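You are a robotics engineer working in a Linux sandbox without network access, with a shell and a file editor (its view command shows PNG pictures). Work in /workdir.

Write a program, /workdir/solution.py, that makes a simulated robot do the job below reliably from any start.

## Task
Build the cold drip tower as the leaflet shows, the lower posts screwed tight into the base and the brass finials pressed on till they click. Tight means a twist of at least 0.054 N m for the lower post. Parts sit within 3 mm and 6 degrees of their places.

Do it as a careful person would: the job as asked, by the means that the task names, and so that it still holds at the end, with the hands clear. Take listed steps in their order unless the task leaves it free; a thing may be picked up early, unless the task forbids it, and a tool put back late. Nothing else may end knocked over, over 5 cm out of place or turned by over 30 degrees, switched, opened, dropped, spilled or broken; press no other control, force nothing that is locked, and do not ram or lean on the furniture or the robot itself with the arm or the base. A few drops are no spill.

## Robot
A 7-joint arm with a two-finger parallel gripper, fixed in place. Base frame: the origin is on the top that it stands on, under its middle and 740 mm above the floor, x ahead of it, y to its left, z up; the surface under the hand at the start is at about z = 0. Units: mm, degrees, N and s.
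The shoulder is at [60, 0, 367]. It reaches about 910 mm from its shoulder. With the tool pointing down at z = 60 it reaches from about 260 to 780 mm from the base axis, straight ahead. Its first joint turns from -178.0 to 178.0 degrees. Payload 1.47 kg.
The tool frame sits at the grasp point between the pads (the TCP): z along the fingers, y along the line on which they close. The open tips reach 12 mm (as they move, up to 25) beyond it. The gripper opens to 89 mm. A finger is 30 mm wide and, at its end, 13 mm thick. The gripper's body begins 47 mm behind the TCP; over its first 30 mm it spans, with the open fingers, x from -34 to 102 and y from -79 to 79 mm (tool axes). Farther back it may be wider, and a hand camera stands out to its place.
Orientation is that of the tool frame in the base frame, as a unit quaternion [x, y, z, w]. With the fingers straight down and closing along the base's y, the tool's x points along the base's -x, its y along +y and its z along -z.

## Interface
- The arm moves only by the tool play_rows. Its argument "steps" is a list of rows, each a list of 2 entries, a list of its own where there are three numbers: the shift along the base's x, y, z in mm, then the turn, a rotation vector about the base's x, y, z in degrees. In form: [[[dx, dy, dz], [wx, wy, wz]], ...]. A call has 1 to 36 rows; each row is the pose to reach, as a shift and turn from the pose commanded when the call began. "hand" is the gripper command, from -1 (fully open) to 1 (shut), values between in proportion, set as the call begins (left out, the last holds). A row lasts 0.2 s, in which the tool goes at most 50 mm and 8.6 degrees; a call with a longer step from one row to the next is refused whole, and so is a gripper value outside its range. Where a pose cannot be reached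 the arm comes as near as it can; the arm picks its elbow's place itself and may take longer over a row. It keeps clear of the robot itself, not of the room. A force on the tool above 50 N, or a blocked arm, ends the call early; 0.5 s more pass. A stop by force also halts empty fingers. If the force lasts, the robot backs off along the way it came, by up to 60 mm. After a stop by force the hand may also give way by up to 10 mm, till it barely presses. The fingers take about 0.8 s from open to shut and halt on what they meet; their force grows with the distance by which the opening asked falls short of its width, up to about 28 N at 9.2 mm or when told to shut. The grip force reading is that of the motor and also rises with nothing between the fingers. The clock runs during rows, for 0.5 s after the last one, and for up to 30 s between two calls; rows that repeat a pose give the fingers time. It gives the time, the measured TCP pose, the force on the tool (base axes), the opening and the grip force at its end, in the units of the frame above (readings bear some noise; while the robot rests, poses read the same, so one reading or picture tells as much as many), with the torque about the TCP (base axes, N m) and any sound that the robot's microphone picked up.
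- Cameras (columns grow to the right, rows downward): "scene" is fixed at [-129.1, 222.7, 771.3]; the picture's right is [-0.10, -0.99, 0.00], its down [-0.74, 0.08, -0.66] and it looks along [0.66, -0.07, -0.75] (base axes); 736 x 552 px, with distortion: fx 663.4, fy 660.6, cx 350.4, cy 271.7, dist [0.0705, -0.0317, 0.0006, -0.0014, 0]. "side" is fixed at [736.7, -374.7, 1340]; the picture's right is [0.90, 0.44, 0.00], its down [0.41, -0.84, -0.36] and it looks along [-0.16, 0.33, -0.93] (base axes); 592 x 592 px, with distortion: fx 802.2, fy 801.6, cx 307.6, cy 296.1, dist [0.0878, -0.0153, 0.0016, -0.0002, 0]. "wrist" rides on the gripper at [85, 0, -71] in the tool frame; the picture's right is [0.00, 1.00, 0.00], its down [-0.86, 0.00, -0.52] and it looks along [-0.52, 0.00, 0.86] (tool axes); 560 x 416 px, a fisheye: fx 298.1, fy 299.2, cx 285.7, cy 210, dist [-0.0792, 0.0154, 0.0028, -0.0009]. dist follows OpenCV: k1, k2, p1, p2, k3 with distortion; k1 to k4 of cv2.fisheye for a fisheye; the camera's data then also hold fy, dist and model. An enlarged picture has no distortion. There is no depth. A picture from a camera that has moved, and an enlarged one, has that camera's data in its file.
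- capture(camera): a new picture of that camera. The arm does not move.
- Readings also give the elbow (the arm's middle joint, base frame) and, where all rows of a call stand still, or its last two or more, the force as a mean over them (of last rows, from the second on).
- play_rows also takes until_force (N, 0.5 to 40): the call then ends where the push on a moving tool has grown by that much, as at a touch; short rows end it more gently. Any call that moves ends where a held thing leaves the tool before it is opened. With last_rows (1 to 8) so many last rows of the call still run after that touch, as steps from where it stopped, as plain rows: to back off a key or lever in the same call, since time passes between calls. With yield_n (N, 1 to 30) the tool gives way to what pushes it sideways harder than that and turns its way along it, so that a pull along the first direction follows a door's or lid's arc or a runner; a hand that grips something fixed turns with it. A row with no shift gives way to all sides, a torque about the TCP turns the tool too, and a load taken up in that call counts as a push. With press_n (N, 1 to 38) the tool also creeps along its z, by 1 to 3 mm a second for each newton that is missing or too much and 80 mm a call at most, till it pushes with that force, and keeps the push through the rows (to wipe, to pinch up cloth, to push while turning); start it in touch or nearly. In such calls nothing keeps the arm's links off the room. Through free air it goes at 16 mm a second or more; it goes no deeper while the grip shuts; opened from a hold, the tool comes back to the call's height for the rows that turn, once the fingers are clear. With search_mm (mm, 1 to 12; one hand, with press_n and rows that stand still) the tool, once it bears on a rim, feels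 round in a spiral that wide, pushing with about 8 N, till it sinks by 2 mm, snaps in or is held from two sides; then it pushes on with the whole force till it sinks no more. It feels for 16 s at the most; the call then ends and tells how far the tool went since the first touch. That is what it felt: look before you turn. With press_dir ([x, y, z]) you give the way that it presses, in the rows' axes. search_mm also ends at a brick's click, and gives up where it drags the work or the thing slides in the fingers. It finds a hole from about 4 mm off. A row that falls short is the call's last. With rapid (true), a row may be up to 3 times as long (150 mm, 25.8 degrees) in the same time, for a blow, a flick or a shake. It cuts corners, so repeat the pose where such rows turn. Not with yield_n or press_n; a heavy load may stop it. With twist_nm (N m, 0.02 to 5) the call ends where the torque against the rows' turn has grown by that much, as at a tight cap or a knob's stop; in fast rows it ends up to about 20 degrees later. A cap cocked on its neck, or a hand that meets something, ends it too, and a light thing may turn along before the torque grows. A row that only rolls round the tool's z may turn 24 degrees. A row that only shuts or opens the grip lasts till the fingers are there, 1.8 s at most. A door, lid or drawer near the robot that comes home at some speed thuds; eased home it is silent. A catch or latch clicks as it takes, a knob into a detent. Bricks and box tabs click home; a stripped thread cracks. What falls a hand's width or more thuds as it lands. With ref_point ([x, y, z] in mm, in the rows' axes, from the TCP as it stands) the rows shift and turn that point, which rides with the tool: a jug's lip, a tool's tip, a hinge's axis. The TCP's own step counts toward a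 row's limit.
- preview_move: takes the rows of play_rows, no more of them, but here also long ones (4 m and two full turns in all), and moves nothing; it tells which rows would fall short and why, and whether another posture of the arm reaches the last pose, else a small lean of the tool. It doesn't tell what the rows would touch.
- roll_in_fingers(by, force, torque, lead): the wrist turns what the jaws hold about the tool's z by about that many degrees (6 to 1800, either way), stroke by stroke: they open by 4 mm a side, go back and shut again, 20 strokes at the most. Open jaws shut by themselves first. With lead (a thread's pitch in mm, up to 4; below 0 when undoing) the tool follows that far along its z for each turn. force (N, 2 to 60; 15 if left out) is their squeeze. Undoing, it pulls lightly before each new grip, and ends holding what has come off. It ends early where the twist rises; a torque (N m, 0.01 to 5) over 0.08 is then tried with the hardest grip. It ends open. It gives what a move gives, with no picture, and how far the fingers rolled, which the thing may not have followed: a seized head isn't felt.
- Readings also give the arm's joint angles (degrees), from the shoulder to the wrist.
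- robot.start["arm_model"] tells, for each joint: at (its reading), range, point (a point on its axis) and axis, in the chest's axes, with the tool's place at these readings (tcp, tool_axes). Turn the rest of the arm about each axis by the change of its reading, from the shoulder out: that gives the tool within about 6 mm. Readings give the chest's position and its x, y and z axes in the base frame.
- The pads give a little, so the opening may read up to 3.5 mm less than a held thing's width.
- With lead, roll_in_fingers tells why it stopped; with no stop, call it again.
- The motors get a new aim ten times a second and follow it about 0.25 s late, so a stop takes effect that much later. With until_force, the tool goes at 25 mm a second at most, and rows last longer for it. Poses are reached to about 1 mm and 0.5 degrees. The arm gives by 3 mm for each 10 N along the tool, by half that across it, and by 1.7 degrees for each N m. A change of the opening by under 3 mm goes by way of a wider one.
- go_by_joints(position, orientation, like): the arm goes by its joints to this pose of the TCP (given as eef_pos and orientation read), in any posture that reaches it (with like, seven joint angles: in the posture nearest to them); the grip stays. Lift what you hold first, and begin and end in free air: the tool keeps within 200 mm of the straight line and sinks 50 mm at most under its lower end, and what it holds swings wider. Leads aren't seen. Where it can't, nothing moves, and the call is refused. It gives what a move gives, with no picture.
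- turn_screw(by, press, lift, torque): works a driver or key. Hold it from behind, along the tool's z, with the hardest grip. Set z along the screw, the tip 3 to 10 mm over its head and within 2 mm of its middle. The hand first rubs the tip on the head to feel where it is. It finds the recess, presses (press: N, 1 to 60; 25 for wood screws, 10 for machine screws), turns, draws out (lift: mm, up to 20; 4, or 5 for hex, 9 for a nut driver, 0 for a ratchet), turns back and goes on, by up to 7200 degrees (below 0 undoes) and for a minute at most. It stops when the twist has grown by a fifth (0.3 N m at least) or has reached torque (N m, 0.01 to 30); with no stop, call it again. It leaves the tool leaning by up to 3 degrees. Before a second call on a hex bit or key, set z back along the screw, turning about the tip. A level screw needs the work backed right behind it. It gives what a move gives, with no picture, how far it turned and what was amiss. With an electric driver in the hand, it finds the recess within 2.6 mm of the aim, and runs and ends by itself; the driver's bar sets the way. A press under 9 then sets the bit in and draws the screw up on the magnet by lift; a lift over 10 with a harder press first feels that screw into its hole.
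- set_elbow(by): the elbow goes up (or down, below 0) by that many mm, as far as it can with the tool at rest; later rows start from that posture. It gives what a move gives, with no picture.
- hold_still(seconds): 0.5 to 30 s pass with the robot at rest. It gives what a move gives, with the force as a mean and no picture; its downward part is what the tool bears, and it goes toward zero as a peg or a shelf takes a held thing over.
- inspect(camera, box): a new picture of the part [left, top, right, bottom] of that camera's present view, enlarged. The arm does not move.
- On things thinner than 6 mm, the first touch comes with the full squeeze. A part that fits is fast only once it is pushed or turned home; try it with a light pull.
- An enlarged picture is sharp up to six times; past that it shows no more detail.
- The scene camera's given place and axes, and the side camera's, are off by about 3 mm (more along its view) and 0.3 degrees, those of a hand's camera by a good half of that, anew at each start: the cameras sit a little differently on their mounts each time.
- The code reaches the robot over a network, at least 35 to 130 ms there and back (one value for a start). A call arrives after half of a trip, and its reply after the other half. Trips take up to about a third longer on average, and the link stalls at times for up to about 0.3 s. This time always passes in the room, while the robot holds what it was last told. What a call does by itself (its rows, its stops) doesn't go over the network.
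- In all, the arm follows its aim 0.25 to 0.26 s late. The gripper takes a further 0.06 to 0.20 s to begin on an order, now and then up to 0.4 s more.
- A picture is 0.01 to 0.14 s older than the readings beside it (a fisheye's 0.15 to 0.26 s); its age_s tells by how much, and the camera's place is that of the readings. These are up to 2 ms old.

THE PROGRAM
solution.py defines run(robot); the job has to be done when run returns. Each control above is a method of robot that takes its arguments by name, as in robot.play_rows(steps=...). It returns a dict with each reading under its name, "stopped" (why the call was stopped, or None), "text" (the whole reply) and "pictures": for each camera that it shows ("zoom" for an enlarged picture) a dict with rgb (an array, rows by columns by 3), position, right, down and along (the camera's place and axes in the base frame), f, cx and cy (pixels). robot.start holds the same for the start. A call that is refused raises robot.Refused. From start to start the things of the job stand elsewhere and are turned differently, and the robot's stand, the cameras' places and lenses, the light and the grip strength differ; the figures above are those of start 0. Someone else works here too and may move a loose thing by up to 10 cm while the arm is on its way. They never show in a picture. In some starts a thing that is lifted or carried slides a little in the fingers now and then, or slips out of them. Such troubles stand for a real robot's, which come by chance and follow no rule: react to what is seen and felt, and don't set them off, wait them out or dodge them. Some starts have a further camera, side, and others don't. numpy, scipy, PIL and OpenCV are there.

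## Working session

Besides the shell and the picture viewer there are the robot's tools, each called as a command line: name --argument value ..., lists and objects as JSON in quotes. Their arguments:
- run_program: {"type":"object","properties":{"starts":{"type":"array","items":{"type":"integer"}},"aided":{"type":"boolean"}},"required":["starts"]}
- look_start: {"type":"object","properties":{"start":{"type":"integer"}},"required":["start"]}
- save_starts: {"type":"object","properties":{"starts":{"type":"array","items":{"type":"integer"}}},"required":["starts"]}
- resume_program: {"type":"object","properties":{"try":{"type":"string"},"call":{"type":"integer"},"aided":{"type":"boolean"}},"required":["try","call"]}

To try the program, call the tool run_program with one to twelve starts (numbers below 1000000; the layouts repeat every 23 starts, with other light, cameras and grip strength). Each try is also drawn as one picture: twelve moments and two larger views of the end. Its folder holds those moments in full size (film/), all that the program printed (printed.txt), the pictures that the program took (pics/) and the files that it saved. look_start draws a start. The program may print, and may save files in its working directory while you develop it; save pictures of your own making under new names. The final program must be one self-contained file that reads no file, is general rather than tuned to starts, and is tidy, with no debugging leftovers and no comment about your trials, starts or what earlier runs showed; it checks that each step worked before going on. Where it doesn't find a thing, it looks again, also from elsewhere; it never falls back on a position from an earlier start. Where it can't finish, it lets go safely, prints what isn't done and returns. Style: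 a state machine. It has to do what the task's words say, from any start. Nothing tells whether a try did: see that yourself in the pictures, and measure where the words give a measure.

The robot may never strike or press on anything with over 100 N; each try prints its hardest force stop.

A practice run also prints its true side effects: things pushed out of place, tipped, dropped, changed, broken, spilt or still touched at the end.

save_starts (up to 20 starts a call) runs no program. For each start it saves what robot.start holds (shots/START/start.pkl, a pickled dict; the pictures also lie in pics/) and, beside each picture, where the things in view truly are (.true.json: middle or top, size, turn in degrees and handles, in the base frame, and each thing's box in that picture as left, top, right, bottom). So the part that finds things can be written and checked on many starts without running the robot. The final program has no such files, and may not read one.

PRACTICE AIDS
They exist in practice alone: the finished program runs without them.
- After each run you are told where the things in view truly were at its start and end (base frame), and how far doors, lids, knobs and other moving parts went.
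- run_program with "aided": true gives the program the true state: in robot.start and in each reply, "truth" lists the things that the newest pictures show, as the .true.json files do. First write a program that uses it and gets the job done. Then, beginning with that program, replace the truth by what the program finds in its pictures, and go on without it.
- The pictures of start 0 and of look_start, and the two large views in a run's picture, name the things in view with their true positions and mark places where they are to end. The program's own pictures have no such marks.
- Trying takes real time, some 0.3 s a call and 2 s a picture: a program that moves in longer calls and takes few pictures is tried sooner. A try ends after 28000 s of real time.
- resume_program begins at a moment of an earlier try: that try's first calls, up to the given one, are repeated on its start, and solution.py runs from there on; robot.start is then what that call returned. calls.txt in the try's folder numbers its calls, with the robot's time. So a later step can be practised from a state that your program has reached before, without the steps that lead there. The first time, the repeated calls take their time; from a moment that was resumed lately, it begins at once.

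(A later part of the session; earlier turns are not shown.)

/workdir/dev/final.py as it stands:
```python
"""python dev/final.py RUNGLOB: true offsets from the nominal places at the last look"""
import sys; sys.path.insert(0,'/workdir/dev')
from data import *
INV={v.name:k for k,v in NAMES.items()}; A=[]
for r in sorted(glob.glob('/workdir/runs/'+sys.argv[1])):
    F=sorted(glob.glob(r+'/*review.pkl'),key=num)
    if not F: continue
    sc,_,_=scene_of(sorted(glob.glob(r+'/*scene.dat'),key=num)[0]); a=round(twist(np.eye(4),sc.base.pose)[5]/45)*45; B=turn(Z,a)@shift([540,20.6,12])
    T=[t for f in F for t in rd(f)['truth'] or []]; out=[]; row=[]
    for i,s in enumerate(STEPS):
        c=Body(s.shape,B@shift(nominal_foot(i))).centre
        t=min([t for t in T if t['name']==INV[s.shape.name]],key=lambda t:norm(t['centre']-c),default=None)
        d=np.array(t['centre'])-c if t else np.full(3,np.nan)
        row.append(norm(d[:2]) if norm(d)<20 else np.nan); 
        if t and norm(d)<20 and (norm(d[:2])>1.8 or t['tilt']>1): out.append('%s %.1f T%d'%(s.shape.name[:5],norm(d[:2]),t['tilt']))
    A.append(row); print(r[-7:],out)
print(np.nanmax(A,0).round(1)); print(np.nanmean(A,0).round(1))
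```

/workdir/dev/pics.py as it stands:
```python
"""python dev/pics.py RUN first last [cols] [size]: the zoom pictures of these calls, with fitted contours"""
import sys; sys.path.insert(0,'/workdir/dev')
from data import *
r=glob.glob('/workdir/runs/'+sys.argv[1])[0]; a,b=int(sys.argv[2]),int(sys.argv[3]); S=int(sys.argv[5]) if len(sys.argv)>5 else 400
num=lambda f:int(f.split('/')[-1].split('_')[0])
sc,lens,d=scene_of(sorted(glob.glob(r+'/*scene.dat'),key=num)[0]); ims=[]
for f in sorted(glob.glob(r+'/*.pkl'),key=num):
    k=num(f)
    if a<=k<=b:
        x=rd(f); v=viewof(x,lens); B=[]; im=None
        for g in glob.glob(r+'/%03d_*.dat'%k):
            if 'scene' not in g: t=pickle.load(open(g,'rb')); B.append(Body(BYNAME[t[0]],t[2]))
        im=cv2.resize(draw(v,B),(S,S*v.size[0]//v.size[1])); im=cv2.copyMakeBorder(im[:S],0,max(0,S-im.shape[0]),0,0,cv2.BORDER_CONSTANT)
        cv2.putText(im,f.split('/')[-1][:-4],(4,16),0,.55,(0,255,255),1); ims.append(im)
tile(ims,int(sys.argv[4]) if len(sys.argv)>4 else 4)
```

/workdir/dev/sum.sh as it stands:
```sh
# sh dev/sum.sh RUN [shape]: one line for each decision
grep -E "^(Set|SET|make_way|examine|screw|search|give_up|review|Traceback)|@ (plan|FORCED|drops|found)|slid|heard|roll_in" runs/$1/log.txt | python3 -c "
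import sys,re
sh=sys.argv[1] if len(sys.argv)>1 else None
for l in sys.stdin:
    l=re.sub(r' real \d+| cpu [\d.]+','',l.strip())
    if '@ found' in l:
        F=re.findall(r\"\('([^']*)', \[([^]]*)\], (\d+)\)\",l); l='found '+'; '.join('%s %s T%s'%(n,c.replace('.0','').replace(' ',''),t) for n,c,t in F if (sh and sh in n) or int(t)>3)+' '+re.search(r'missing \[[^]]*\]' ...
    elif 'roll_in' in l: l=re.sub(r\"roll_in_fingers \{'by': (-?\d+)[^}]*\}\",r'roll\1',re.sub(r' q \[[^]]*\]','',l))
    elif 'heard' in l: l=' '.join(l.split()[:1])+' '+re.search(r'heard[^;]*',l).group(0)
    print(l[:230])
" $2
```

run_program --starts '[69,70,71,72,73,74,75,76]' --aided true

```text
start 69: the program ran to its end; ended at 1523 s after 622 calls; force stops 0; side effects: none; picture: runs/039_start69/film.png
truly, at the start (base frame, mm): upper post middle [575.0, 193.0, 62.0], turned 0.0 degrees; upper post middle [625.0, 193.0, 62.0], turned 0.0 degrees; upper post middle [675.0, 193.0, 62.0], turned 0.0 degrees; wide holed shelf middle [250.0, 11.0, 30.0], turned 0.0 degrees; narrow holed shelf middle [830.0, 11.0, 30.0], turned 0.0 degrees; small glass carafe middle [376.0, 5.0, 46.0], turned 178.0 degrees; grounds glass middle [390.0, 83.0, 46.0], turned 0.0 degrees; ceramic filter middle [296.0, 122.0, 34.0], turned 108.0 degrees; drip spreader middle [244.0, 205.0, 23.0], turned 118.0 degrees; brass drip valve middle [535.0, 149.0, 35.0], turned -90.0 degrees; water glass middle [649.0, 267.0, 43.0], turned -93.0 degrees; walnut tower lid middle [845.0, 184.0, 27.0], turned 43.0 degrees; lower post middle [405.0, 193.0, 76.0], turned 0.0 degrees; brass finial middle [361.0, 232.0, 24.0], turned 35.0 degrees; lower post middle [455.0, 193.0, 76.0], turned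 0.0 degrees; brass finial middle [527.0, 227.0, 24.0], turned 116.0 degrees
truly, at the end (base frame, mm): upper post middle [540.0, 78.0, 178.0], turned 30.0 degrees; upper post middle [590.0, -9.0, 178.0], turned -15.0 degrees; upper post middle [490.0, -9.0, 178.0], turned -15.0 degrees; wide holed shelf middle [540.0, 20.0, 124.0], turned 0.0 degrees; narrow holed shelf middle [540.0, 20.0, 212.0], turned 120.0 degrees; small glass carafe middle [540.0, 20.0, 57.0], turned 163.0 degrees; grounds glass middle [540.0, 20.0, 130.0], turned 0.0 degrees; ceramic filter middle [540.0, 21.0, 130.0], turned 79.0 degrees; drip spreader middle [540.0, 19.0, 166.0], turned 88.0 degrees; brass drip valve middle [617.0, 116.0, 27.0], turned -105.0 degrees; water glass middle [649.0, 267.0, 43.0], turned -93.0 degrees; walnut tower lid middle [845.0, 184.0, 27.0], turned 43.0 degrees; lower post middle [590.0, -9.0, 83.0], turned 2.0 degrees; brass finial middle [540.0, 78.0, 229.0], turned 6.0 degrees; lower post middle [489.0, -9.0, 83.0], turned 2.0 degrees; brass finial middle [490.0, -9.0, 229.0], turned 118.0 degrees
Setback in carry: the part left the fingers
Setback in lift: the part left the fingers
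Setback in approach: the valve is not where it was seen
Setback in grasp: the fingers met something on their way to the valve
Setback in grasp: the fingers met something on their way to the valve
Setback in grasp: the fingers met something on their way to the valve
Setback in grasp: the fingers met something on their way to the valve
Setback in grasp: the fingers met something on their way to the valve
Setback in grasp: the fingers met something on their way to the valve
Not done: valve, water glass, lid
sim 1523 real 2749 cpu 396

start 70: the program ran to its end; ended at 1403 s after 560 calls; force stops 0; side effects: none; picture: runs/039_start70/film.png
truly, at the start (base frame, mm): upper post middle [543.0, -270.0, 62.0], turned -45.0 degrees; upper post middle [578.0, -305.0, 62.0], turned -45.0 degrees; upper post middle [614.0, -341.0, 62.0], turned -45.0 degrees; wide holed shelf middle [185.0, -169.0, 30.0], turned -45.0 degrees; narrow holed shelf middle [595.0, -579.0, 30.0], turned -45.0 degrees; small glass carafe middle [239.0, -331.0, 46.0], turned -117.0 degrees; grounds glass middle [379.0, -184.0, 44.0], turned -67.0 degrees; ceramic filter middle [457.0, -92.0, 28.0], turned -134.0 degrees; drip spreader middle [296.0, -59.0, 23.0], turned 180.0 degrees; brass drip valve middle [434.0, -504.0, 35.0], turned -5.0 degrees; water glass middle [568.0, -443.0, 55.0], turned 40.0 degrees; walnut tower lid middle [693.0, -509.0, 27.0], turned 132.0 degrees; lower post middle [423.0, -150.0, 76.0], turned -45.0 degrees; brass finial middle [346.0, -18.0, 24.0], turned 97.0 degrees; lower post middle [458.0, -185.0, 76.0], turned -45.0 degrees; brass finial middle [600.0, -393.0, 24.0], turned 81.0 degrees
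truly, at the end (base frame, mm): upper post middle [437.0, -326.0, 178.0], turned -45.0 degrees; upper post middle [340.0, -352.0, 178.0], turned -60.0 degrees; upper post middle [411.0, -423.0, 178.0], turned -30.0 degrees; wide holed shelf middle [397.0, -367.0, 124.0], turned -45.0 degrees; narrow holed shelf middle [397.0, -366.0, 212.0], turned -45.0 degrees; small glass carafe middle [396.0, -366.0, 57.0], turned -147.0 degrees; grounds glass middle [396.0, -367.0, 130.0], turned -112.0 degrees; ceramic filter middle [396.0, -367.0, 130.0], turned -147.0 degrees; drip spreader middle [396.0, -368.0, 166.0], turned 132.0 degrees; brass drip valve middle [397.0, -366.0, 209.0], turned 40.0 degrees; water glass middle [397.0, -366.0, 261.0], turned 55.0 degrees; walnut tower lid middle [397.0, -366.0, 312.0], turned -78.0 degrees; lower post middle [411.0, -422.0, 83.0], turned -118.0 degrees; brass finial middle [411.0, -423.0, 229.0], turned 50.0 degrees; lower post middle [340.0, -351.0, 83.0], turned -29.0 degrees; brass finial middle [340.0, -352.0, 229.0], turned 21.0 degrees
Setback in approach: the filter is not where it was seen
Setback in carry: the part left the fingers
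Setback in carry: the part left the fingers
Setback in carry: the part left the fingers
The tower is built.
sim 1403 real 2548 cpu 381

start 71: the program ran to its end; ended at 1599 s after 666 calls; force stops 0; side effects: none; picture: runs/039_start71/film.png
truly, at the start (base frame, mm): upper post middle [575.0, 193.0, 62.0], turned 0.0 degrees; upper post middle [625.0, 193.0, 62.0], turned 0.0 degrees; upper post middle [675.0, 193.0, 62.0], turned 0.0 degrees; wide holed shelf middle [250.0, 11.0, 30.0], turned 0.0 degrees; narrow holed shelf middle [830.0, 11.0, 30.0], turned 0.0 degrees; small glass carafe middle [398.0, -64.0, 46.0], turned 30.0 degrees; grounds glass middle [397.0, 117.0, 43.0], turned -44.0 degrees; ceramic filter middle [205.0, 231.0, 34.0], turned 102.0 degrees; drip spreader middle [343.0, 224.0, 23.0], turned -59.0 degrees; brass drip valve middle [495.0, 310.0, 23.0], turned -170.0 degrees; water glass middle [679.0, -68.0, 55.0], turned 74.0 degrees; walnut tower lid middle [747.0, 183.0, 27.0], turned -26.0 degrees; lower post middle [405.0, 193.0, 76.0], turned 0.0 degrees; brass finial middle [441.0, 33.0, 24.0], turned 87.0 degrees; lower post middle [455.0, 193.0, 76.0], turned 0.0 degrees; brass finial middle [702.0, 59.0, 24.0], turned -45.0 degrees
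truly, at the end (base frame, mm): upper post middle [540.0, 78.0, 178.0], turned 0.0 degrees; upper post middle [489.0, -9.0, 178.0], turned -15.0 degrees; upper post middle [590.0, -9.0, 178.0], turned -45.0 degrees; wide holed shelf middle [540.0, 20.0, 124.0], turned 0.0 degrees; narrow holed shelf middle [539.0, 20.0, 212.0], turned -120.0 degrees; small glass carafe middle [540.0, 20.0, 57.0], turned 45.0 degrees; grounds glass middle [540.0, 20.0, 130.0], turned -88.0 degrees; ceramic filter middle [540.0, 19.0, 130.0], turned 61.0 degrees; drip spreader middle [540.0, 20.0, 166.0], turned -119.0 degrees; brass drip valve middle [539.0, 20.0, 209.0], turned -5.0 degrees; water glass middle [538.0, 20.0, 261.0], turned 130.0 degrees; walnut tower lid middle [539.0, 20.0, 312.0], turned -108.0 degrees; lower post middle [590.0, -9.0, 83.0], turned -58.0 degrees; brass finial middle [590.0, -8.0, 229.0], turned 53.0 degrees; lower post middle [490.0, -8.0, 83.0], turned 17.0 degrees; brass finial middle [540.0, 78.0, 229.0], turned -15.0 degrees
Setback in lift: the part left the fingers
Setback in lift: the part left the fingers
Setback in carry: the part left the fingers
The tower is built.
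sim 1599 real 2990 cpu 454

start 72: the program ran to its end; ended at 1521 s after 600 calls; force stops 0; side effects: none; picture: runs/039_start72/film.png
truly, at the start (base frame, mm): upper post middle [575.0, 193.0, 62.0], turned 0.0 degrees; upper post middle [625.0, 193.0, 62.0], turned 0.0 degrees; upper post middle [675.0, 193.0, 62.0], turned 0.0 degrees; wide holed shelf middle [250.0, 11.0, 30.0], turned 0.0 degrees; narrow holed shelf middle [830.0, 11.0, 30.0], turned 0.0 degrees; small glass carafe middle [402.0, -10.0, 46.0], turned 75.0 degrees; grounds glass middle [390.0, 83.0, 46.0], turned 0.0 degrees; ceramic filter middle [251.0, 236.0, 34.0], turned -23.0 degrees; drip spreader middle [301.0, 143.0, 23.0], turned -163.0 degrees; brass drip valve middle [679.0, -67.0, 35.0], turned 166.0 degrees; water glass middle [900.0, 143.0, 55.0], turned 149.0 degrees; walnut tower lid middle [777.0, 150.0, 27.0], turned 165.0 degrees; lower post middle [405.0, 193.0, 76.0], turned 0.0 degrees; brass finial middle [365.0, 264.0, 12.0], turned 122.0 degrees; lower post middle [455.0, 193.0, 76.0], turned 0.0 degrees; brass finial middle [402.0, -99.0, 9.0], turned -18.0 degrees
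truly, at the end (base frame, mm): upper post middle [540.0, 78.0, 178.0], turned 0.0 degrees; upper post middle [489.0, -8.0, 178.0], turned -15.0 degrees; upper post middle [590.0, -8.0, 178.0], turned -30.0 degrees; wide holed shelf middle [540.0, 20.0, 124.0], turned 0.0 degrees; narrow holed shelf middle [540.0, 20.0, 212.0], turned -120.0 degrees; small glass carafe middle [540.0, 20.0, 57.0], turned 75.0 degrees; grounds glass middle [541.0, 20.0, 130.0], turned -31.0 degrees; ceramic filter middle [542.0, 20.0, 130.0], turned -53.0 degrees; drip spreader middle [541.0, 21.0, 166.0], turned 167.0 degrees; brass drip valve middle [540.0, 20.0, 209.0], turned 38.0 degrees; water glass middle [541.0, 19.0, 261.0], turned 62.0 degrees; walnut tower lid middle [541.0, 20.0, 312.0], turned -180.0 degrees; lower post middle [590.0, -9.0, 83.0], turned 1.0 degrees; brass finial middle [590.0, -8.0, 229.0], turned -180.0 degrees; lower post middle [489.0, -9.0, 83.0], turned 19.0 degrees; brass finial middle [489.0, -8.0, 229.0], turned 1.0 degrees
Setback in lift: the part left the fingers
Setback in carry: the part left the fingers
Setback in carry: the part left the fingers
The tower is built.
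sim 1521 real 2836 cpu 449

start 73: the program ran to its end; ended at 1598 s after 657 calls; force stops 0; side effects: none; picture: runs/039_start73/film.png
truly, at the start (base frame, mm): upper post middle [575.0, 193.0, 62.0], turned 0.0 degrees; upper post middle [625.0, 193.0, 62.0], turned 0.0 degrees; upper post middle [675.0, 193.0, 62.0], turned 0.0 degrees; wide holed shelf middle [250.0, 11.0, 30.0], turned 0.0 degrees; narrow holed shelf middle [830.0, 11.0, 30.0], turned 0.0 degrees; small glass carafe middle [393.0, -53.0, 46.0], turned 121.0 degrees; grounds glass middle [299.0, 301.0, 27.0], turned -5.0 degrees; ceramic filter middle [416.0, 242.0, 34.0], turned 159.0 degrees; drip spreader middle [209.0, 228.0, 23.0], turned -54.0 degrees; brass drip valve middle [624.0, 280.0, 14.0], turned -33.0 degrees; water glass middle [681.0, 129.0, 55.0], turned -22.0 degrees; walnut tower lid middle [822.0, 201.0, 27.0], turned -119.0 degrees; lower post middle [405.0, 193.0, 76.0], turned 0.0 degrees; brass finial middle [395.0, 25.0, 24.0], turned 120.0 degrees; lower post middle [455.0, 193.0, 76.0], turned 0.0 degrees; brass finial middle [479.0, -91.0, 12.0], turned 83.0 degrees
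truly, at the end (base frame, mm): upper post middle [539.0, 78.0, 178.0], turned -7.0 degrees; upper post middle [489.0, -8.0, 178.0], turned -14.0 degrees; upper post middle [590.0, -9.0, 178.0], turned -45.0 degrees; wide holed shelf middle [540.0, 20.0, 124.0], turned 0.0 degrees; narrow holed shelf middle [540.0, 21.0, 212.0], turned 0.0 degrees; small glass carafe middle [540.0, 21.0, 57.0], turned 121.0 degrees; grounds glass middle [540.0, 20.0, 130.0], turned 7.0 degrees; ceramic filter middle [541.0, 21.0, 130.0], turned 107.0 degrees; drip spreader middle [541.0, 20.0, 166.0], turned -88.0 degrees; brass drip valve middle [540.0, 21.0, 209.0], turned -37.0 degrees; water glass middle [541.0, 21.0, 261.0], turned -22.0 degrees; walnut tower lid middle [541.0, 21.0, 312.0], turned 158.0 degrees; lower post middle [489.0, -9.0, 83.0], turned -35.0 degrees; brass finial middle [539.0, 78.0, 229.0], turned 116.0 degrees; lower post middle [539.0, 78.0, 83.0], turned -4.0 degrees; brass finial middle [489.0, -8.0, 229.0], turned 69.0 degrees
Setback in lift: the part left the fingers
Setback in carry: the part left the fingers
Setback in carry: the part left the fingers
Setback in carry: the part left the fingers
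Setback in approach: the lid is not where it was seen
The tower is built.
sim 1598 real 2864 cpu 481

start 74: the program ran to its end; ended at 1571 s after 612 calls; force stops 0; side effects: none; picture: runs/039_start74/film.png
truly, at the start (base frame, mm): upper post middle [575.0, 193.0, 62.0], turned 0.0 degrees; upper post middle [625.0, 193.0, 62.0], turned 0.0 degrees; upper post middle [675.0, 193.0, 62.0], turned 0.0 degrees; wide holed shelf middle [250.0, 11.0, 30.0], turned 0.0 degrees; narrow holed shelf middle [830.0, 11.0, 30.0], turned 0.0 degrees; small glass carafe middle [381.0, 24.0, 46.0], turned -151.0 degrees; grounds glass middle [407.0, 136.0, 44.0], turned 101.0 degrees; ceramic filter middle [164.0, 199.0, 34.0], turned -103.0 degrees; drip spreader middle [261.0, 185.0, 23.0], turned -59.0 degrees; brass drip valve middle [723.0, 155.0, 35.0], turned 77.0 degrees; water glass middle [675.0, 47.0, 55.0], turned -98.0 degrees; walnut tower lid middle [790.0, 138.0, 27.0], turned -178.0 degrees; lower post middle [405.0, 193.0, 76.0], turned 0.0 degrees; brass finial middle [663.0, 129.0, 24.0], turned 16.0 degrees; lower post middle [455.0, 193.0, 76.0], turned 0.0 degrees; brass finial middle [354.0, 230.0, 24.0], turned -106.0 degrees
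truly, at the end (base frame, mm): upper post middle [590.0, -9.0, 178.0], turned 82.0 degrees; upper post middle [539.0, 79.0, 178.0], turned 0.0 degrees; upper post middle [489.0, -8.0, 178.0], turned 0.0 degrees; wide holed shelf middle [540.0, 21.0, 124.0], turned 0.0 degrees; narrow holed shelf middle [540.0, 20.0, 212.0], turned 0.0 degrees; small glass carafe middle [541.0, 21.0, 57.0], turned -165.0 degrees; grounds glass middle [540.0, 21.0, 130.0], turned 41.0 degrees; ceramic filter middle [540.0, 20.0, 130.0], turned -147.0 degrees; drip spreader middle [541.0, 21.0, 166.0], turned -119.0 degrees; brass drip valve middle [540.0, 21.0, 209.0], turned 60.0 degrees; water glass middle [540.0, 21.0, 261.0], turned -77.0 degrees; walnut tower lid middle [540.0, 22.0, 312.0], turned -169.0 degrees; lower post middle [590.0, -8.0, 83.0], turned -27.0 degrees; brass finial middle [590.0, -9.0, 229.0], turned -19.0 degrees; lower post middle [540.0, 79.0, 83.0], turned -12.0 degrees; brass finial middle [539.0, 79.0, 229.0], turned -112.0 degrees
Setback in carry: the part slid in the fingers
Setback in carry: the part left the fingers
Setback in lift: the part left the fingers
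Setback in lift: the part left the fingers
The tower is built.
sim 1570 real 2992 cpu 560

start 75: the program ran to its end; ended at 1507 s after 614 calls; force stops 0; side effects: none; picture: runs/039_start75/film.png
truly, at the start (base frame, mm): upper post middle [543.0, -270.0, 62.0], turned -45.0 degrees; upper post middle [578.0, -305.0, 62.0], turned -45.0 degrees; upper post middle [614.0, -341.0, 62.0], turned -45.0 degrees; wide holed shelf middle [185.0, -169.0, 30.0], turned -45.0 degrees; narrow holed shelf middle [595.0, -579.0, 30.0], turned -45.0 degrees; small glass carafe middle [232.0, -290.0, 46.0], turned -152.0 degrees; grounds glass middle [346.0, -131.0, 44.0], turned 135.0 degrees; ceramic filter middle [452.0, -84.0, 28.0], turned 152.0 degrees; drip spreader middle [255.0, 40.0, 20.0], turned 165.0 degrees; brass drip valve middle [467.0, -527.0, 35.0], turned -13.0 degrees; water glass middle [631.0, -257.0, 43.0], turned -100.0 degrees; walnut tower lid middle [735.0, -457.0, 27.0], turned 102.0 degrees; lower post middle [423.0, -150.0, 76.0], turned -45.0 degrees; brass finial middle [388.0, -62.0, 24.0], turned 57.0 degrees; lower post middle [458.0, -185.0, 76.0], turned -45.0 degrees; brass finial middle [385.0, -518.0, 12.0], turned 119.0 degrees
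truly, at the end (base frame, mm): upper post middle [437.0, -326.0, 178.0], turned -46.0 degrees; upper post middle [340.0, -352.0, 178.0], turned -51.0 degrees; upper post middle [412.0, -423.0, 178.0], turned -37.0 degrees; wide holed shelf middle [396.0, -367.0, 124.0], turned -45.0 degrees; narrow holed shelf middle [396.0, -368.0, 212.0], turned 75.0 degrees; small glass carafe middle [396.0, -367.0, 57.0], turned -176.0 degrees; grounds glass middle [396.0, -366.0, 130.0], turned 100.0 degrees; ceramic filter middle [396.0, -367.0, 130.0], turned 85.0 degrees; drip spreader middle [395.0, -366.0, 166.0], turned 78.0 degrees; brass drip valve middle [397.0, -368.0, 209.0], turned -56.0 degrees; water glass middle [397.0, -368.0, 261.0], turned -135.0 degrees; walnut tower lid middle [397.0, -369.0, 312.0], turned 141.0 degrees; lower post middle [412.0, -423.0, 83.0], turned -78.0 degrees; brass finial middle [437.0, -326.0, 229.0], turned 22.0 degrees; lower post middle [437.0, -326.0, 83.0], turned -59.0 degrees; brass finial middle [340.0, -352.0, 229.0], turned 165.0 degrees
Setback in carry: the part left the fingers
Setback in approach: the lower post is not where it was seen
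Setback in lift: the part left the fingers
Setback in lift: the part left the fingers
Setback in carry: the part left the fingers
Setback in lift: the part left the fingers
The tower is built.
sim 1507 real 2736 cpu 449

start 76: the program ran to its end; ended at 1514 s after 611 calls; force stops 0; side effects: none; picture: runs/039_start76/film.png
truly, at the start (base frame, mm): upper post middle [543.0, -270.0, 62.0], turned -45.0 degrees; upper post middle [578.0, -305.0, 62.0], turned -45.0 degrees; upper post middle [614.0, -341.0, 62.0], turned -45.0 degrees; wide holed shelf middle [185.0, -169.0, 30.0], turned -45.0 degrees; narrow holed shelf middle [595.0, -579.0, 30.0], turned -45.0 degrees; small glass carafe middle [267.0, -284.0, 46.0], turned -45.0 degrees; grounds glass middle [395.0, -194.0, 44.0], turned 124.0 degrees; ceramic filter middle [476.0, -274.0, 34.0], turned -17.0 degrees; drip spreader middle [296.0, -23.0, 23.0], turned 31.0 degrees; brass drip valve middle [652.0, -392.0, 35.0], turned -163.0 degrees; water glass middle [563.0, -389.0, 55.0], turned 46.0 degrees; walnut tower lid middle [714.0, -517.0, 27.0], turned 7.0 degrees; lower post middle [423.0, -150.0, 76.0], turned -45.0 degrees; brass finial middle [324.0, -151.0, 24.0], turned -61.0 degrees; lower post middle [458.0, -185.0, 76.0], turned -45.0 degrees; brass finial middle [204.0, -304.0, 24.0], turned 128.0 degrees
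truly, at the end (base frame, mm): upper post middle [438.0, -326.0, 178.0], turned -36.0 degrees; upper post middle [340.0, -352.0, 178.0], turned -60.0 degrees; upper post middle [411.0, -423.0, 178.0], turned -75.0 degrees; wide holed shelf middle [396.0, -367.0, 124.0], turned -45.0 degrees; narrow holed shelf middle [397.0, -367.0, 212.0], turned -45.0 degrees; small glass carafe middle [396.0, -367.0, 57.0], turned -75.0 degrees; grounds glass middle [396.0, -367.0, 130.0], turned 79.0 degrees; ceramic filter middle [396.0, -368.0, 130.0], turned -78.0 degrees; drip spreader middle [395.0, -367.0, 166.0], turned -24.0 degrees; brass drip valve middle [398.0, -367.0, 209.0], turned 167.0 degrees; water glass middle [398.0, -368.0, 261.0], turned 46.0 degrees; walnut tower lid middle [398.0, -368.0, 312.0], turned 142.0 degrees; lower post middle [411.0, -423.0, 83.0], turned -27.0 degrees; brass finial middle [340.0, -352.0, 229.0], turned -86.0 degrees; lower post middle [437.0, -326.0, 83.0], turned -74.0 degrees; brass finial middle [438.0, -326.0, 229.0], turned 128.0 degrees
Setback in lift: the part left the fingers
Setback in seat: the narrow shelf does not go into its seat
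Setback in carry: the part left the fingers
The tower is built.
sim 1514 real 2886 cpu 368
```

```bash
cd /workdir && export OMP_NUM_THREADS=1; grep -lE "BUG" runs/039*/log.txt; grep -E "leant|heard: pop" runs/039*/log.txt | cut -c1-200; python dev/final.py '039*'; sh dev/sum.sh 039_start69 valve | tail -42 | cut -c1-200
```

```text
start70 []
start71 ['water 2.1 T0']
start72 ['filte 2.1 T0', 'water 1.9 T0']
start73 []
start74 []
start75 ['sprea 1.9 T0', 'lid 1.8 T0']
start76 []
[1.3 1.2 1.3 1.4 0.7 1.3 2.1 1.9 1.2 1.  0.7 1.4 1.2 0.9 0.6 1.6 2.1 1.8]
[0.7 0.6 0.9 0.7 0.5 0.7 1.  1.2 0.7 0.7 0.6 0.8 0.8 0.6 0.5 0.9 1.4 1.4]
@ plan finial [526. 226.  23.] T0 lean 0 hold [ 0.  0. 30.] cost 2.0
@ FORCED DROP finial [525. 226.  83.]
SETBACK lift the part left the fingers
search 13 finial
found valve 534,148,33 T0 missing []
@ plan finial [524. 227.  23.] T0 lean 0 hold [ 0.  0. 30.] cost 2.7
404 heard: snap 
@ plan finial [361. -85.  12.] T0 lean 0 hold [-9. -0. 30.] cost 2.7
429 heard: snap 
@ plan valve [534. 148.  33.] T0 lean -15 hold [11. -0. 58.] cost 2.8
SETBACK approach the valve is not where it was seen
search 15 valve
found valve 616,116,26 T74 missing []
examine 15 valve
found valve 616,116,25 T74 missing []
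@ plan valve [616. 116.  25.] T74 lean -15 hold [11.  0. 62.] cost 5.3
SETBACK grasp the fingers met something on their way to the valve
search 15 valve
found valve 616,116,25 T74 missing []
examine 15 valve
found valve 616,116,26 T74 missing []
@ plan valve [616. 116.  26.] T74 lean -15 hold [11. -0. 62.] cost 6.9
SETBACK grasp the fingers met something on their way to the valve
search 15 valve
found valve 616,116,26 T74 missing []
@ plan valve [616. 116.  26.] T74 lean -15 hold [11.  0. 62.] cost 8.4
SETBACK grasp the fingers met something on their way to the valve
search 15 valve
found valve 616,116,25 T74 missing []
@ plan valve [616. 116.  25.] T74 lean -15 hold [11.  0. 62.] cost 10.0
SETBACK grasp the fingers met something on their way to the valve
search 15 valve
found valve 616,116,26 T74 missing []
@ plan valve [616. 116.  26.] T74 lean -15 hold [11. -0. 62.] cost 11.3
SETBACK grasp the fingers met something on their way to the valve
search 15 valve
found valve 616,116,25 T75 missing []
@ plan valve [616. 116.  25.] T75 lean -15 hold [11.  0. 62.] cost 12.9
SETBACK grasp the fingers met something on their way to the valve
search 15 valve
found valve 616,116,25 T74 missing []
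give_up 15 valve
```

```bash
cd /workdir && sed -n '/^seat 11/,/^seat 12/p' runs/039_start76/log.txt | cut -c1-150 | grep -vE "steps': [0-9]+\} " | head -70; for s in 70 71 72 73 74 75 76; do echo == $s; sh dev/sum.sh 039_start$s XXX | grep -A1 -E "^examine" | grep found | cut -c1-200; done
```

```text
seat 11 narrow shelf real 1574
   319 887 play_rows {'steps': 12, 'until_force': 4} [363.2, -338.9, 254.8] o 58.1 F [-0.1, -0.8, 0.4] q [-45, 14, -24, 120, 51, 76, 38] stopped in ro
   321 888 inspect {'box': [0, 43, 372, 416]} [363.0, -338.4, 255.2] o 58.1 F [-0.5, -0.6, 0.8] q [-45, 14, -24, 120, 51, 76, 39] 
   @ find_held narrow shelf 0.85 [-0.2  0.4  0.1 -0.  -0.5 -0. ] 0.2s
   323 892 play_rows {'steps': 12, 'until_force': 4} [364.2, -338.8, 250.2] o 58.1 F [0.2, -0.2, 0.2] q [-45, 15, -24, 120, 51, 76, 38] stopped in row
   325 895 play_rows {'steps': 12, 'until_force': 4} [362.7, -338.1, 251.5] o 58.1 F [-0.6, -0.8, -0.3] q [-45, 14, -24, 120, 51, 76, 39] stopped in r
   327 898 play_rows {'steps': 12, 'until_force': 4} [363.1, -338.1, 250.8] o 58.1 F [0.3, 0.1, 0.6] q [-45, 15, -24, 120, 51, 76, 38] stopped in row 
   329 901 play_rows {'steps': 12, 'until_force': 4} [362.4, -338.4, 251.9] o 58.1 F [-0.1, 0.5, 0.1] q [-45, 15, -24, 119, 51, 76, 39] stopped in row
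   331 904 play_rows {'steps': 12, 'until_force': 4} [365.0, -338.9, 250.8] o 58.1 F [0.0, 1.3, -0.5] q [-45, 15, -24, 120, 51, 75, 39] stopped in row
   333 908 play_rows {'steps': 12, 'until_force': 4} [363.1, -338.7, 251.1] o 58.1 F [-0.1, -0.1, -1.0] q [-45, 15, -24, 119, 51, 76, 38] stopped in r
   335 911 play_rows {'steps': 12, 'until_force': 4} [362.7, -338.1, 251.8] o 58.1 F [-0.5, 0.9, 1.0] q [-45, 15, -24, 120, 51, 76, 38] stopped in row
   337 914 play_rows {'steps': 12, 'until_force': 4} [364.0, -338.6, 250.9] o 58.1 F [-0.9, 0.6, 0.5] q [-45, 15, -24, 119, 51, 76, 39] stopped in row
   339 915 inspect {'box': [0, 43, 372, 416]} [364.0, -338.6, 250.9] o 58.1 F [0.2, 1.1, 0.5] q [-45, 15, -24, 119, 51, 76, 39] 
   @ find_held narrow shelf 0.56 [ 0.5 -1.3  0.7  1.3  3.6 -1.4] 0.2s
   341 919 play_rows {'steps': 12, 'until_force': 4} [361.0, -339.2, 252.1] o 58.1 F [0.0, -0.4, 0.9] q [-47, 17, -25, 118, 53, 80, 37] stopped in row
   343 922 play_rows {'steps': 12, 'until_force': 4} [361.2, -341.7, 254.5] o 58.1 F [0.8, 0.4, 0.2] q [-47, 18, -25, 116, 52, 81, 39] stopped in row 
   345 925 play_rows {'steps': 12, 'until_force': 4} [362.5, -338.0, 252.4] o 58.1 F [-0.4, 0.2, 0.3] q [-47, 17, -25, 118, 53, 80, 38] stopped in row
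   347 928 play_rows {'steps': 12, 'until_force': 4} [359.1, -340.5, 253.8] o 58.1 F [0.4, 0.2, 0.8] q [-47, 18, -25, 117, 52, 81, 38] stopped in row 
   349 931 play_rows {'steps': 12, 'until_force': 4} [362.4, -339.3, 253.5] o 58.1 F [-1.6, -0.1, -0.1] q [-47, 17, -25, 117, 52, 81, 39] stopped in r
   351 934 play_rows {'steps': 12, 'until_force': 4} [362.4, -338.9, 253.3] o 58.1 F [0.1, -0.3, 0.1] q [-47, 17, -25, 117, 52, 81, 38] stopped in row
   353 937 play_rows {'steps': 12, 'until_force': 4} [361.6, -341.3, 254.0] o 58.1 F [0.1, -0.2, 0.6] q [-47, 18, -25, 117, 52, 81, 38] stopped in row
   355 940 play_rows {'steps': 12, 'until_force': 4} [362.4, -338.9, 252.6] o 58.1 F [0.5, 0.5, -0.3] q [-47, 18, -25, 117, 52, 81, 38] stopped in row
   357 942 inspect {'box': [0, 45, 370, 416]} [362.4, -339.2, 252.8] o 58.1 F [0.5, 0.3, 1.3] q [-47, 18, -25, 117, 52, 81, 38] 
   @ find_held narrow shelf 0.42 [ 1.3 -2.6 -0.3 -0.3  0.2  0.4] 0.3s
   359 946 play_rows {'steps': 12, 'until_force': 4} [359.2, -339.9, 253.3] o 58.1 F [0.4, 0.9, 0.5] q [-47, 18, -25, 117, 52, 82, 38] stopped in row 
   361 949 play_rows {'steps': 12, 'until_force': 4} [362.8, -340.3, 253.6] o 58.1 F [-0.1, 0.0, 0.9] q [-46, 18, -25, 117, 52, 81, 39] stopped in row
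   363 952 play_rows {'steps': 12, 'until_force': 4} [361.9, -337.5, 252.8] o 58.1 F [-0.1, -0.1, 0.5] q [-46, 17, -25, 118, 52, 80, 38] stopped in ro
   365 955 play_rows {'steps': 12, 'until_force': 4} [360.1, -342.4, 253.6] o 58.1 F [0.7, 0.1, 1.9] q [-47, 18, -25, 117, 52, 82, 38] stopped in row 
   367 958 play_rows {'steps': 12, 'until_force': 4} [363.2, -338.8, 252.4] o 58.1 F [0.9, 0.7, 0.5] q [-46, 18, -25, 117, 53, 81, 38] stopped in row 
   369 961 play_rows {'steps': 12, 'until_force': 4} [360.8, -338.1, 253.1] o 58.1 F [0.2, -0.6, 0.0] q [-46, 17, -25, 118, 52, 81, 38] stopped in row
   371 964 play_rows {'steps': 12, 'until_force': 4} [360.5, -342.3, 253.8] o 58.1 F [0.9, 0.6, -0.1] q [-47, 18, -25, 116, 52, 82, 38] stopped in row
   373 968 play_rows {'steps': 12, 'until_force': 4} [363.1, -337.1, 252.0] o 58.1 F [0.0, -0.4, 0.8] q [-46, 17, -25, 118, 52, 80, 38] stopped in row
   375 969 inspect {'box': [0, 45, 370, 416]} [363.0, -337.1, 251.9] o 58.1 F [-0.3, -0.2, 1.3] q [-46, 17, -25, 118, 53, 80, 38] 
   @ find_held narrow shelf 0.41 [ 1.  -2.4 -0.4 -0.1  0.3  0.1] 0.3s
   377 972 play_rows {'steps': 12, 'until_force': 4} [360.5, -340.5, 253.8] o 58.1 F [0.0, 0.5, 0.9] q [-46, 18, -25, 117, 52, 81, 38] stopped in row 
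   379 976 play_rows {'steps': 12, 'until_force': 4} [361.8, -341.4, 252.9] o 58.1 F [-0.1, 0.3, 0.3] q [-47, 18, -25, 117, 53, 81, 38] stopped in row
   381 979 play_rows {'steps': 12, 'until_force': 4} [361.1, -337.3, 252.4] o 58.1 F [-1.0, -0.2, 0.5] q [-46, 17, -25, 118, 52, 81, 38] stopped in ro
   383 982 play_rows {'steps': 12, 'until_force': 4} [361.8, -341.2, 253.4] o 58.1 F [-0.3, 1.3, 0.5] q [-46, 18, -25, 116, 52, 81, 38] stopped in row
   385 985 play_rows {'steps': 12, 'until_force': 4} [362.8, -338.5, 251.9] o 58.1 F [-0.2, -1.2, 0.2] q [-46, 17, -25, 118, 53, 80, 38] stopped in ro
SETBACK seat the narrow shelf does not go into its seat
recover 11 narrow shelf real 1914
   387 986 inspect {'box': [0, 47, 368, 416]} [362.0, -339.0, 252.3] o 58.1 F [0.3, -0.2, 0.9] q [-46, 18, -25, 118, 53, 81, 38] 
   @ find_held narrow shelf 0.40 [ 1.1 -1.7  0.1 -0.1 -0.1  0.1] 0.3s
lift 11 narrow shelf real 1924
carry 11 narrow shelf real 1934
   392 1005 inspect {'box': [0, 46, 369, 416]} [248.7, -39.0, 139.8] o 58.1 F [0.7, 0.3, -0.8] q [-19, -14, 10, 166, 0, 49, 72] 
   @ find_held narrow shelf 0.41 [ 0.9  2.4  1.8 -0.1  0.8  0.1] 0.1s
set_down 11 narrow shelf real 1962
   394 1009 play_rows {'steps': 15, 'until_force': 2} [248.3, -38.5, 108.0] o 58.1 F [0.2, 0.5, -0.5] q [-20, -6, 11, 166, -3, 40, 74] stopped in row 
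   395 1011 play_rows {'steps': 2, 'hand': -0.5095613048368952} [248.6, -38.7, 108.1] o 67.3 F [-0.5, 0.6, 0.9] q [-20, -6, 11, 166, -3, 40, 74] 
search 11 narrow shelf real 1973
   398 1020 go_by_joints {} [275.5, 10.4, 247.4] o 67.3 F [0.1, 0.1, 0.4] q [30, -43, -15, 164, -23, 70, -144] 
   399 1021 play_rows {'steps': 2, 'hand': -1.0} [275.5, 10.4, 247.3] o 89.0 F [-0.3, -0.3, -0.7] q [30, -43, -15, 164, -23, 70, -144] 
   401 1023 inspect {'box': [152, 24, 418, 290]} [275.5, 10.4, 247.3] o 89.0 F [0.5, -1.1, -0.4] q [30, -43, -15, 164, -23, 70, -144] 
   402 1027 go_by_joints {} [327.6, -86.5, 261.2] o 89.0 F [0.1, 0.2, 0.1] q [-2, -17, -23, 143, 5, 72, -129] 
   403 1029 go_by_joints {} [213.8, -152.4, 217.5] o 89.0 F [-0.4, 0.3, -1.0] q [-60, -22, -16, 162, 28, 68, -119] 
   405 1030 inspect {'box': [154, 26, 419, 291]} [213.9, -152.2, 217.4] o 89.0 F [0.0, -0.7, 0.1] q [-60, -22, -16, 162, 28, 68, -119] 
   406 1034 go_by_joints {} [316.4, -121.3, 247.8] o 89.0 F [0.1, 0.4, -0.8] q [-41, -19, 0, 150, 23, 66, -90] 
   407 1036 go_by_joints {} [327.1, -64.9, 250.3] o 89.0 F [0.1, 0.5, 0.1] q [-27, -26, 8, 153, 11, 62, -70] 
   409 1037 inspect {'box': [152, 24, 417, 290]} [327.2, -64.8, 250.4] o 89.0 F [0.1, -0.8, 0.7] q [-27, -26, 8, 153, 11, 62, -70] 
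   @ found [('water glass', [563.0, -389.0, 54.0], 0), ('lid', [713.0, -517.0, 25.0], 0), ('valve', [652.0, -392.0, 34.0], 0), ('finial', [295.0, -215
choose 11 narrow shelf real 2010
   @ plan narrow shelf [278. -88.  15.] T0 lean -45 hold [16. 41. 21.] cost 4.8 cpu 6.0
approach 11 narrow shelf real 2024
   410 1047 play_rows {'steps': 2, 'hand': -0.6288706951905403} [327.2, -64.8, 250.4] o 72.1 F [0.1, 0.4, 0.0] q [-27, -26, 8, 153, 11, 62, -70] 
   411 1049 go_by_joints {} [297.5, -23.5, 116.6] o 72.1 F [0.6, 0.0, 0.9] q [-15, 18, 24, 141, -26, 68, -4] 
   413 1051 inspect {'box': [215, 0, 482, 267]} [297.3, -23.7, 116.8] o 72.1 F [0.4, -0.6, -0.3] q [-15, 18, 24, 141, -26, 68, -4] 
   @ still_there narrow shelf True 0.85 [-0.  -0.1  0.2 -0.  -0.1  0. ] [277.6 -87.6  14.9]
   416 1054 inspect {'box': [188, 0, 560, 371]} [256.8, -51.8, 67.4] o 72.1 F [0.5, 0.6, -0.6] q [-16, 23, 19, 148, -35, 58, 0] 
   @ still_there narrow shelf True 0.82 [-0.1 -0.  -0.2 -0.   0.   0. ] [277.5 -87.6  14.8]
== 70
found finial 332,-20,20 T86 missing []
== 71
found valve 495,309,22 T180 missing []
found valve 391,-48,26 T75 missing []
== 72
found finial 402,-99,8 T87 missing []
found finial 402,-99,8 T87; finial 315,290,8 T87 missing []
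found valve 660,-49,34 T180 missing []
found valve 391,-48,26 T75 missing []
== 73
found valve 624,280,13 T74; finial 684,-93,8 T84 missing []
found valve 624,280,13 T74; finial 756,7,23 T180 missing []
found valve 624,280,13 T74; finial 408,-61,21 T85 missing []
found valve 624,280,13 T75 missing []
== 74
== 75
== 76
```

```bash
cd /workdir && export OMP_NUM_THREADS=1; sed -n '/^examine 15/,$p' runs/039_start69/log.txt | grep -E "^grasp" -A3 | cut -c1-220 | head -24; sed -n '/^examine 15/,$p' runs/039_start69/log.txt | grep -E "^approach" -A8 | grep -E "inspect|@" | head -8 | cut -c1-150; ls runs/039_start69/*.pkl | tail -60 | head -22 | tr '\n' ' '; python dev/pics.py 039_start69 505 545 4 380
```

```text
grasp 15 valve real 2241
   479 1212 play_rows {'steps': 7, 'until_force': 5} [577.5, 132.9, 44.4] o 46.9 F [-0.6, 1.2, -0.9] q [68, 70, -27, 120, 65, -37, 18] stopped in row 7: the force on the tool changed by as much as was asked; the commande
SETBACK grasp the fingers met something on their way to the valve
recover 15 valve real 2247
--
grasp 15 valve real 2373
   515 1286 play_rows {'steps': 7, 'until_force': 5} [578.1, 133.6, 43.4] o 46.9 F [-1.2, 2.9, -1.7] q [66, 70, -26, 120, 64, -38, 18] stopped in row 7: the force on the tool changed by as much as was asked; the commande
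SETBACK grasp the fingers met something on their way to the valve
recover 15 valve real 2380
--
grasp 15 valve real 2462
   540 1334 play_rows {'steps': 7, 'until_force': 5} [577.5, 133.4, 44.2] o 46.9 F [0.1, 1.6, -0.6] q [69, 70, -29, 121, 63, -36, 23] stopped in row 7: the force on the tool changed by as much as was asked; the commanded
SETBACK grasp the fingers met something on their way to the valve
recover 15 valve real 2467
--
grasp 15 valve real 2542
   565 1389 play_rows {'steps': 7, 'until_force': 5} [578.5, 133.2, 44.7] o 46.9 F [-0.6, 0.5, 0.8] q [70, 71, -30, 121, 64, -34, 22] stopped in row 7: the force on the tool changed by as much as was asked; the commanded
SETBACK grasp the fingers met something on their way to the valve
recover 15 valve real 2547
--
grasp 15 valve real 2630
   591 1449 play_rows {'steps': 7, 'until_force': 5} [578.4, 132.6, 43.7] o 47.0 F [-1.1, 2.0, -0.7] q [66, 70, -26, 119, 66, -38, 17] stopped in row 7: the force on the tool changed by as much as was asked; the commande
SETBACK grasp the fingers met something on their way to the valve
recover 15 valve real 2635
   475 1205 inspect {'box': [228, 100, 341, 212]} [501.9, 162.9, 91.8] o 46.9 F [0.1, 0.2, -0.5] q [79, 58, -25, 131, 78, -39, 11] 
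   @ still_there valve True 0.59 [ 0.  -0.  -0.  -0.   0.1 -0.2] [616.3 116.3  25.3]
   478 1210 inspect {'box': [209, 126, 363, 281]} [558.2, 140.4, 56.8] o 46.9 F [0.1, 0.3, -0.7] q [70, 67, -27, 124, 67, -38, 18] 
   @ still_there valve True 0.59 [ 0.  -0.1 -0.1 -0.   0.2 -0.3] [616.3 116.3  25.3]
   511 1279 inspect {'box': [230, 100, 341, 212]} [501.5, 163.0, 93.5] o 47.2 F [0.0, 0.6, -0.4] q [78, 58, -24, 132, 77, -40, 11] 
   @ still_there valve True 0.58 [-0.1 -0.  -0.2 -0.1  0.  -0.3] [616.1 116.2  26. ]
   514 1283 inspect {'box': [207, 124, 362, 279]} [557.4, 139.6, 56.2] o 47.2 F [0.5, 0.6, -0.1] q [69, 66, -26, 124, 66, -39, 18] 
   @ still_there valve True 0.46 [-0.   0.  -0.1 -0.1 -0.1 -0.1] [616.1 116.2  25.9]
runs/039_start69/347_approach.pkl runs/039_start69/355_carry.pkl runs/039_start69/362_verify.pkl runs/039_start69/366_approach.pkl runs/039_start69/369_approach.pkl runs/039_start69/380_search.pkl runs/039_start69/383_search.pkl runs/039_start69/386_search.pkl runs/039_start69/390_approach.pkl runs/039_start69/393_approach.pkl runs/039_start69/402_carry.pkl runs/039_start69/409_verify.pkl runs/039_start69/414_approach.pkl runs/039_start69/417_approach.pkl runs/039_start69/427_carry.pkl runs/039_start69/434_verify.pkl runs/039_start69/439_approach.pkl runs/039_start69/442_approach.pkl runs/039_start69/448_search.pkl runs/039_start69/451_search.pkl runs/039_start69/454_search.pkl runs/039_start69/457_search.pkl 
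```

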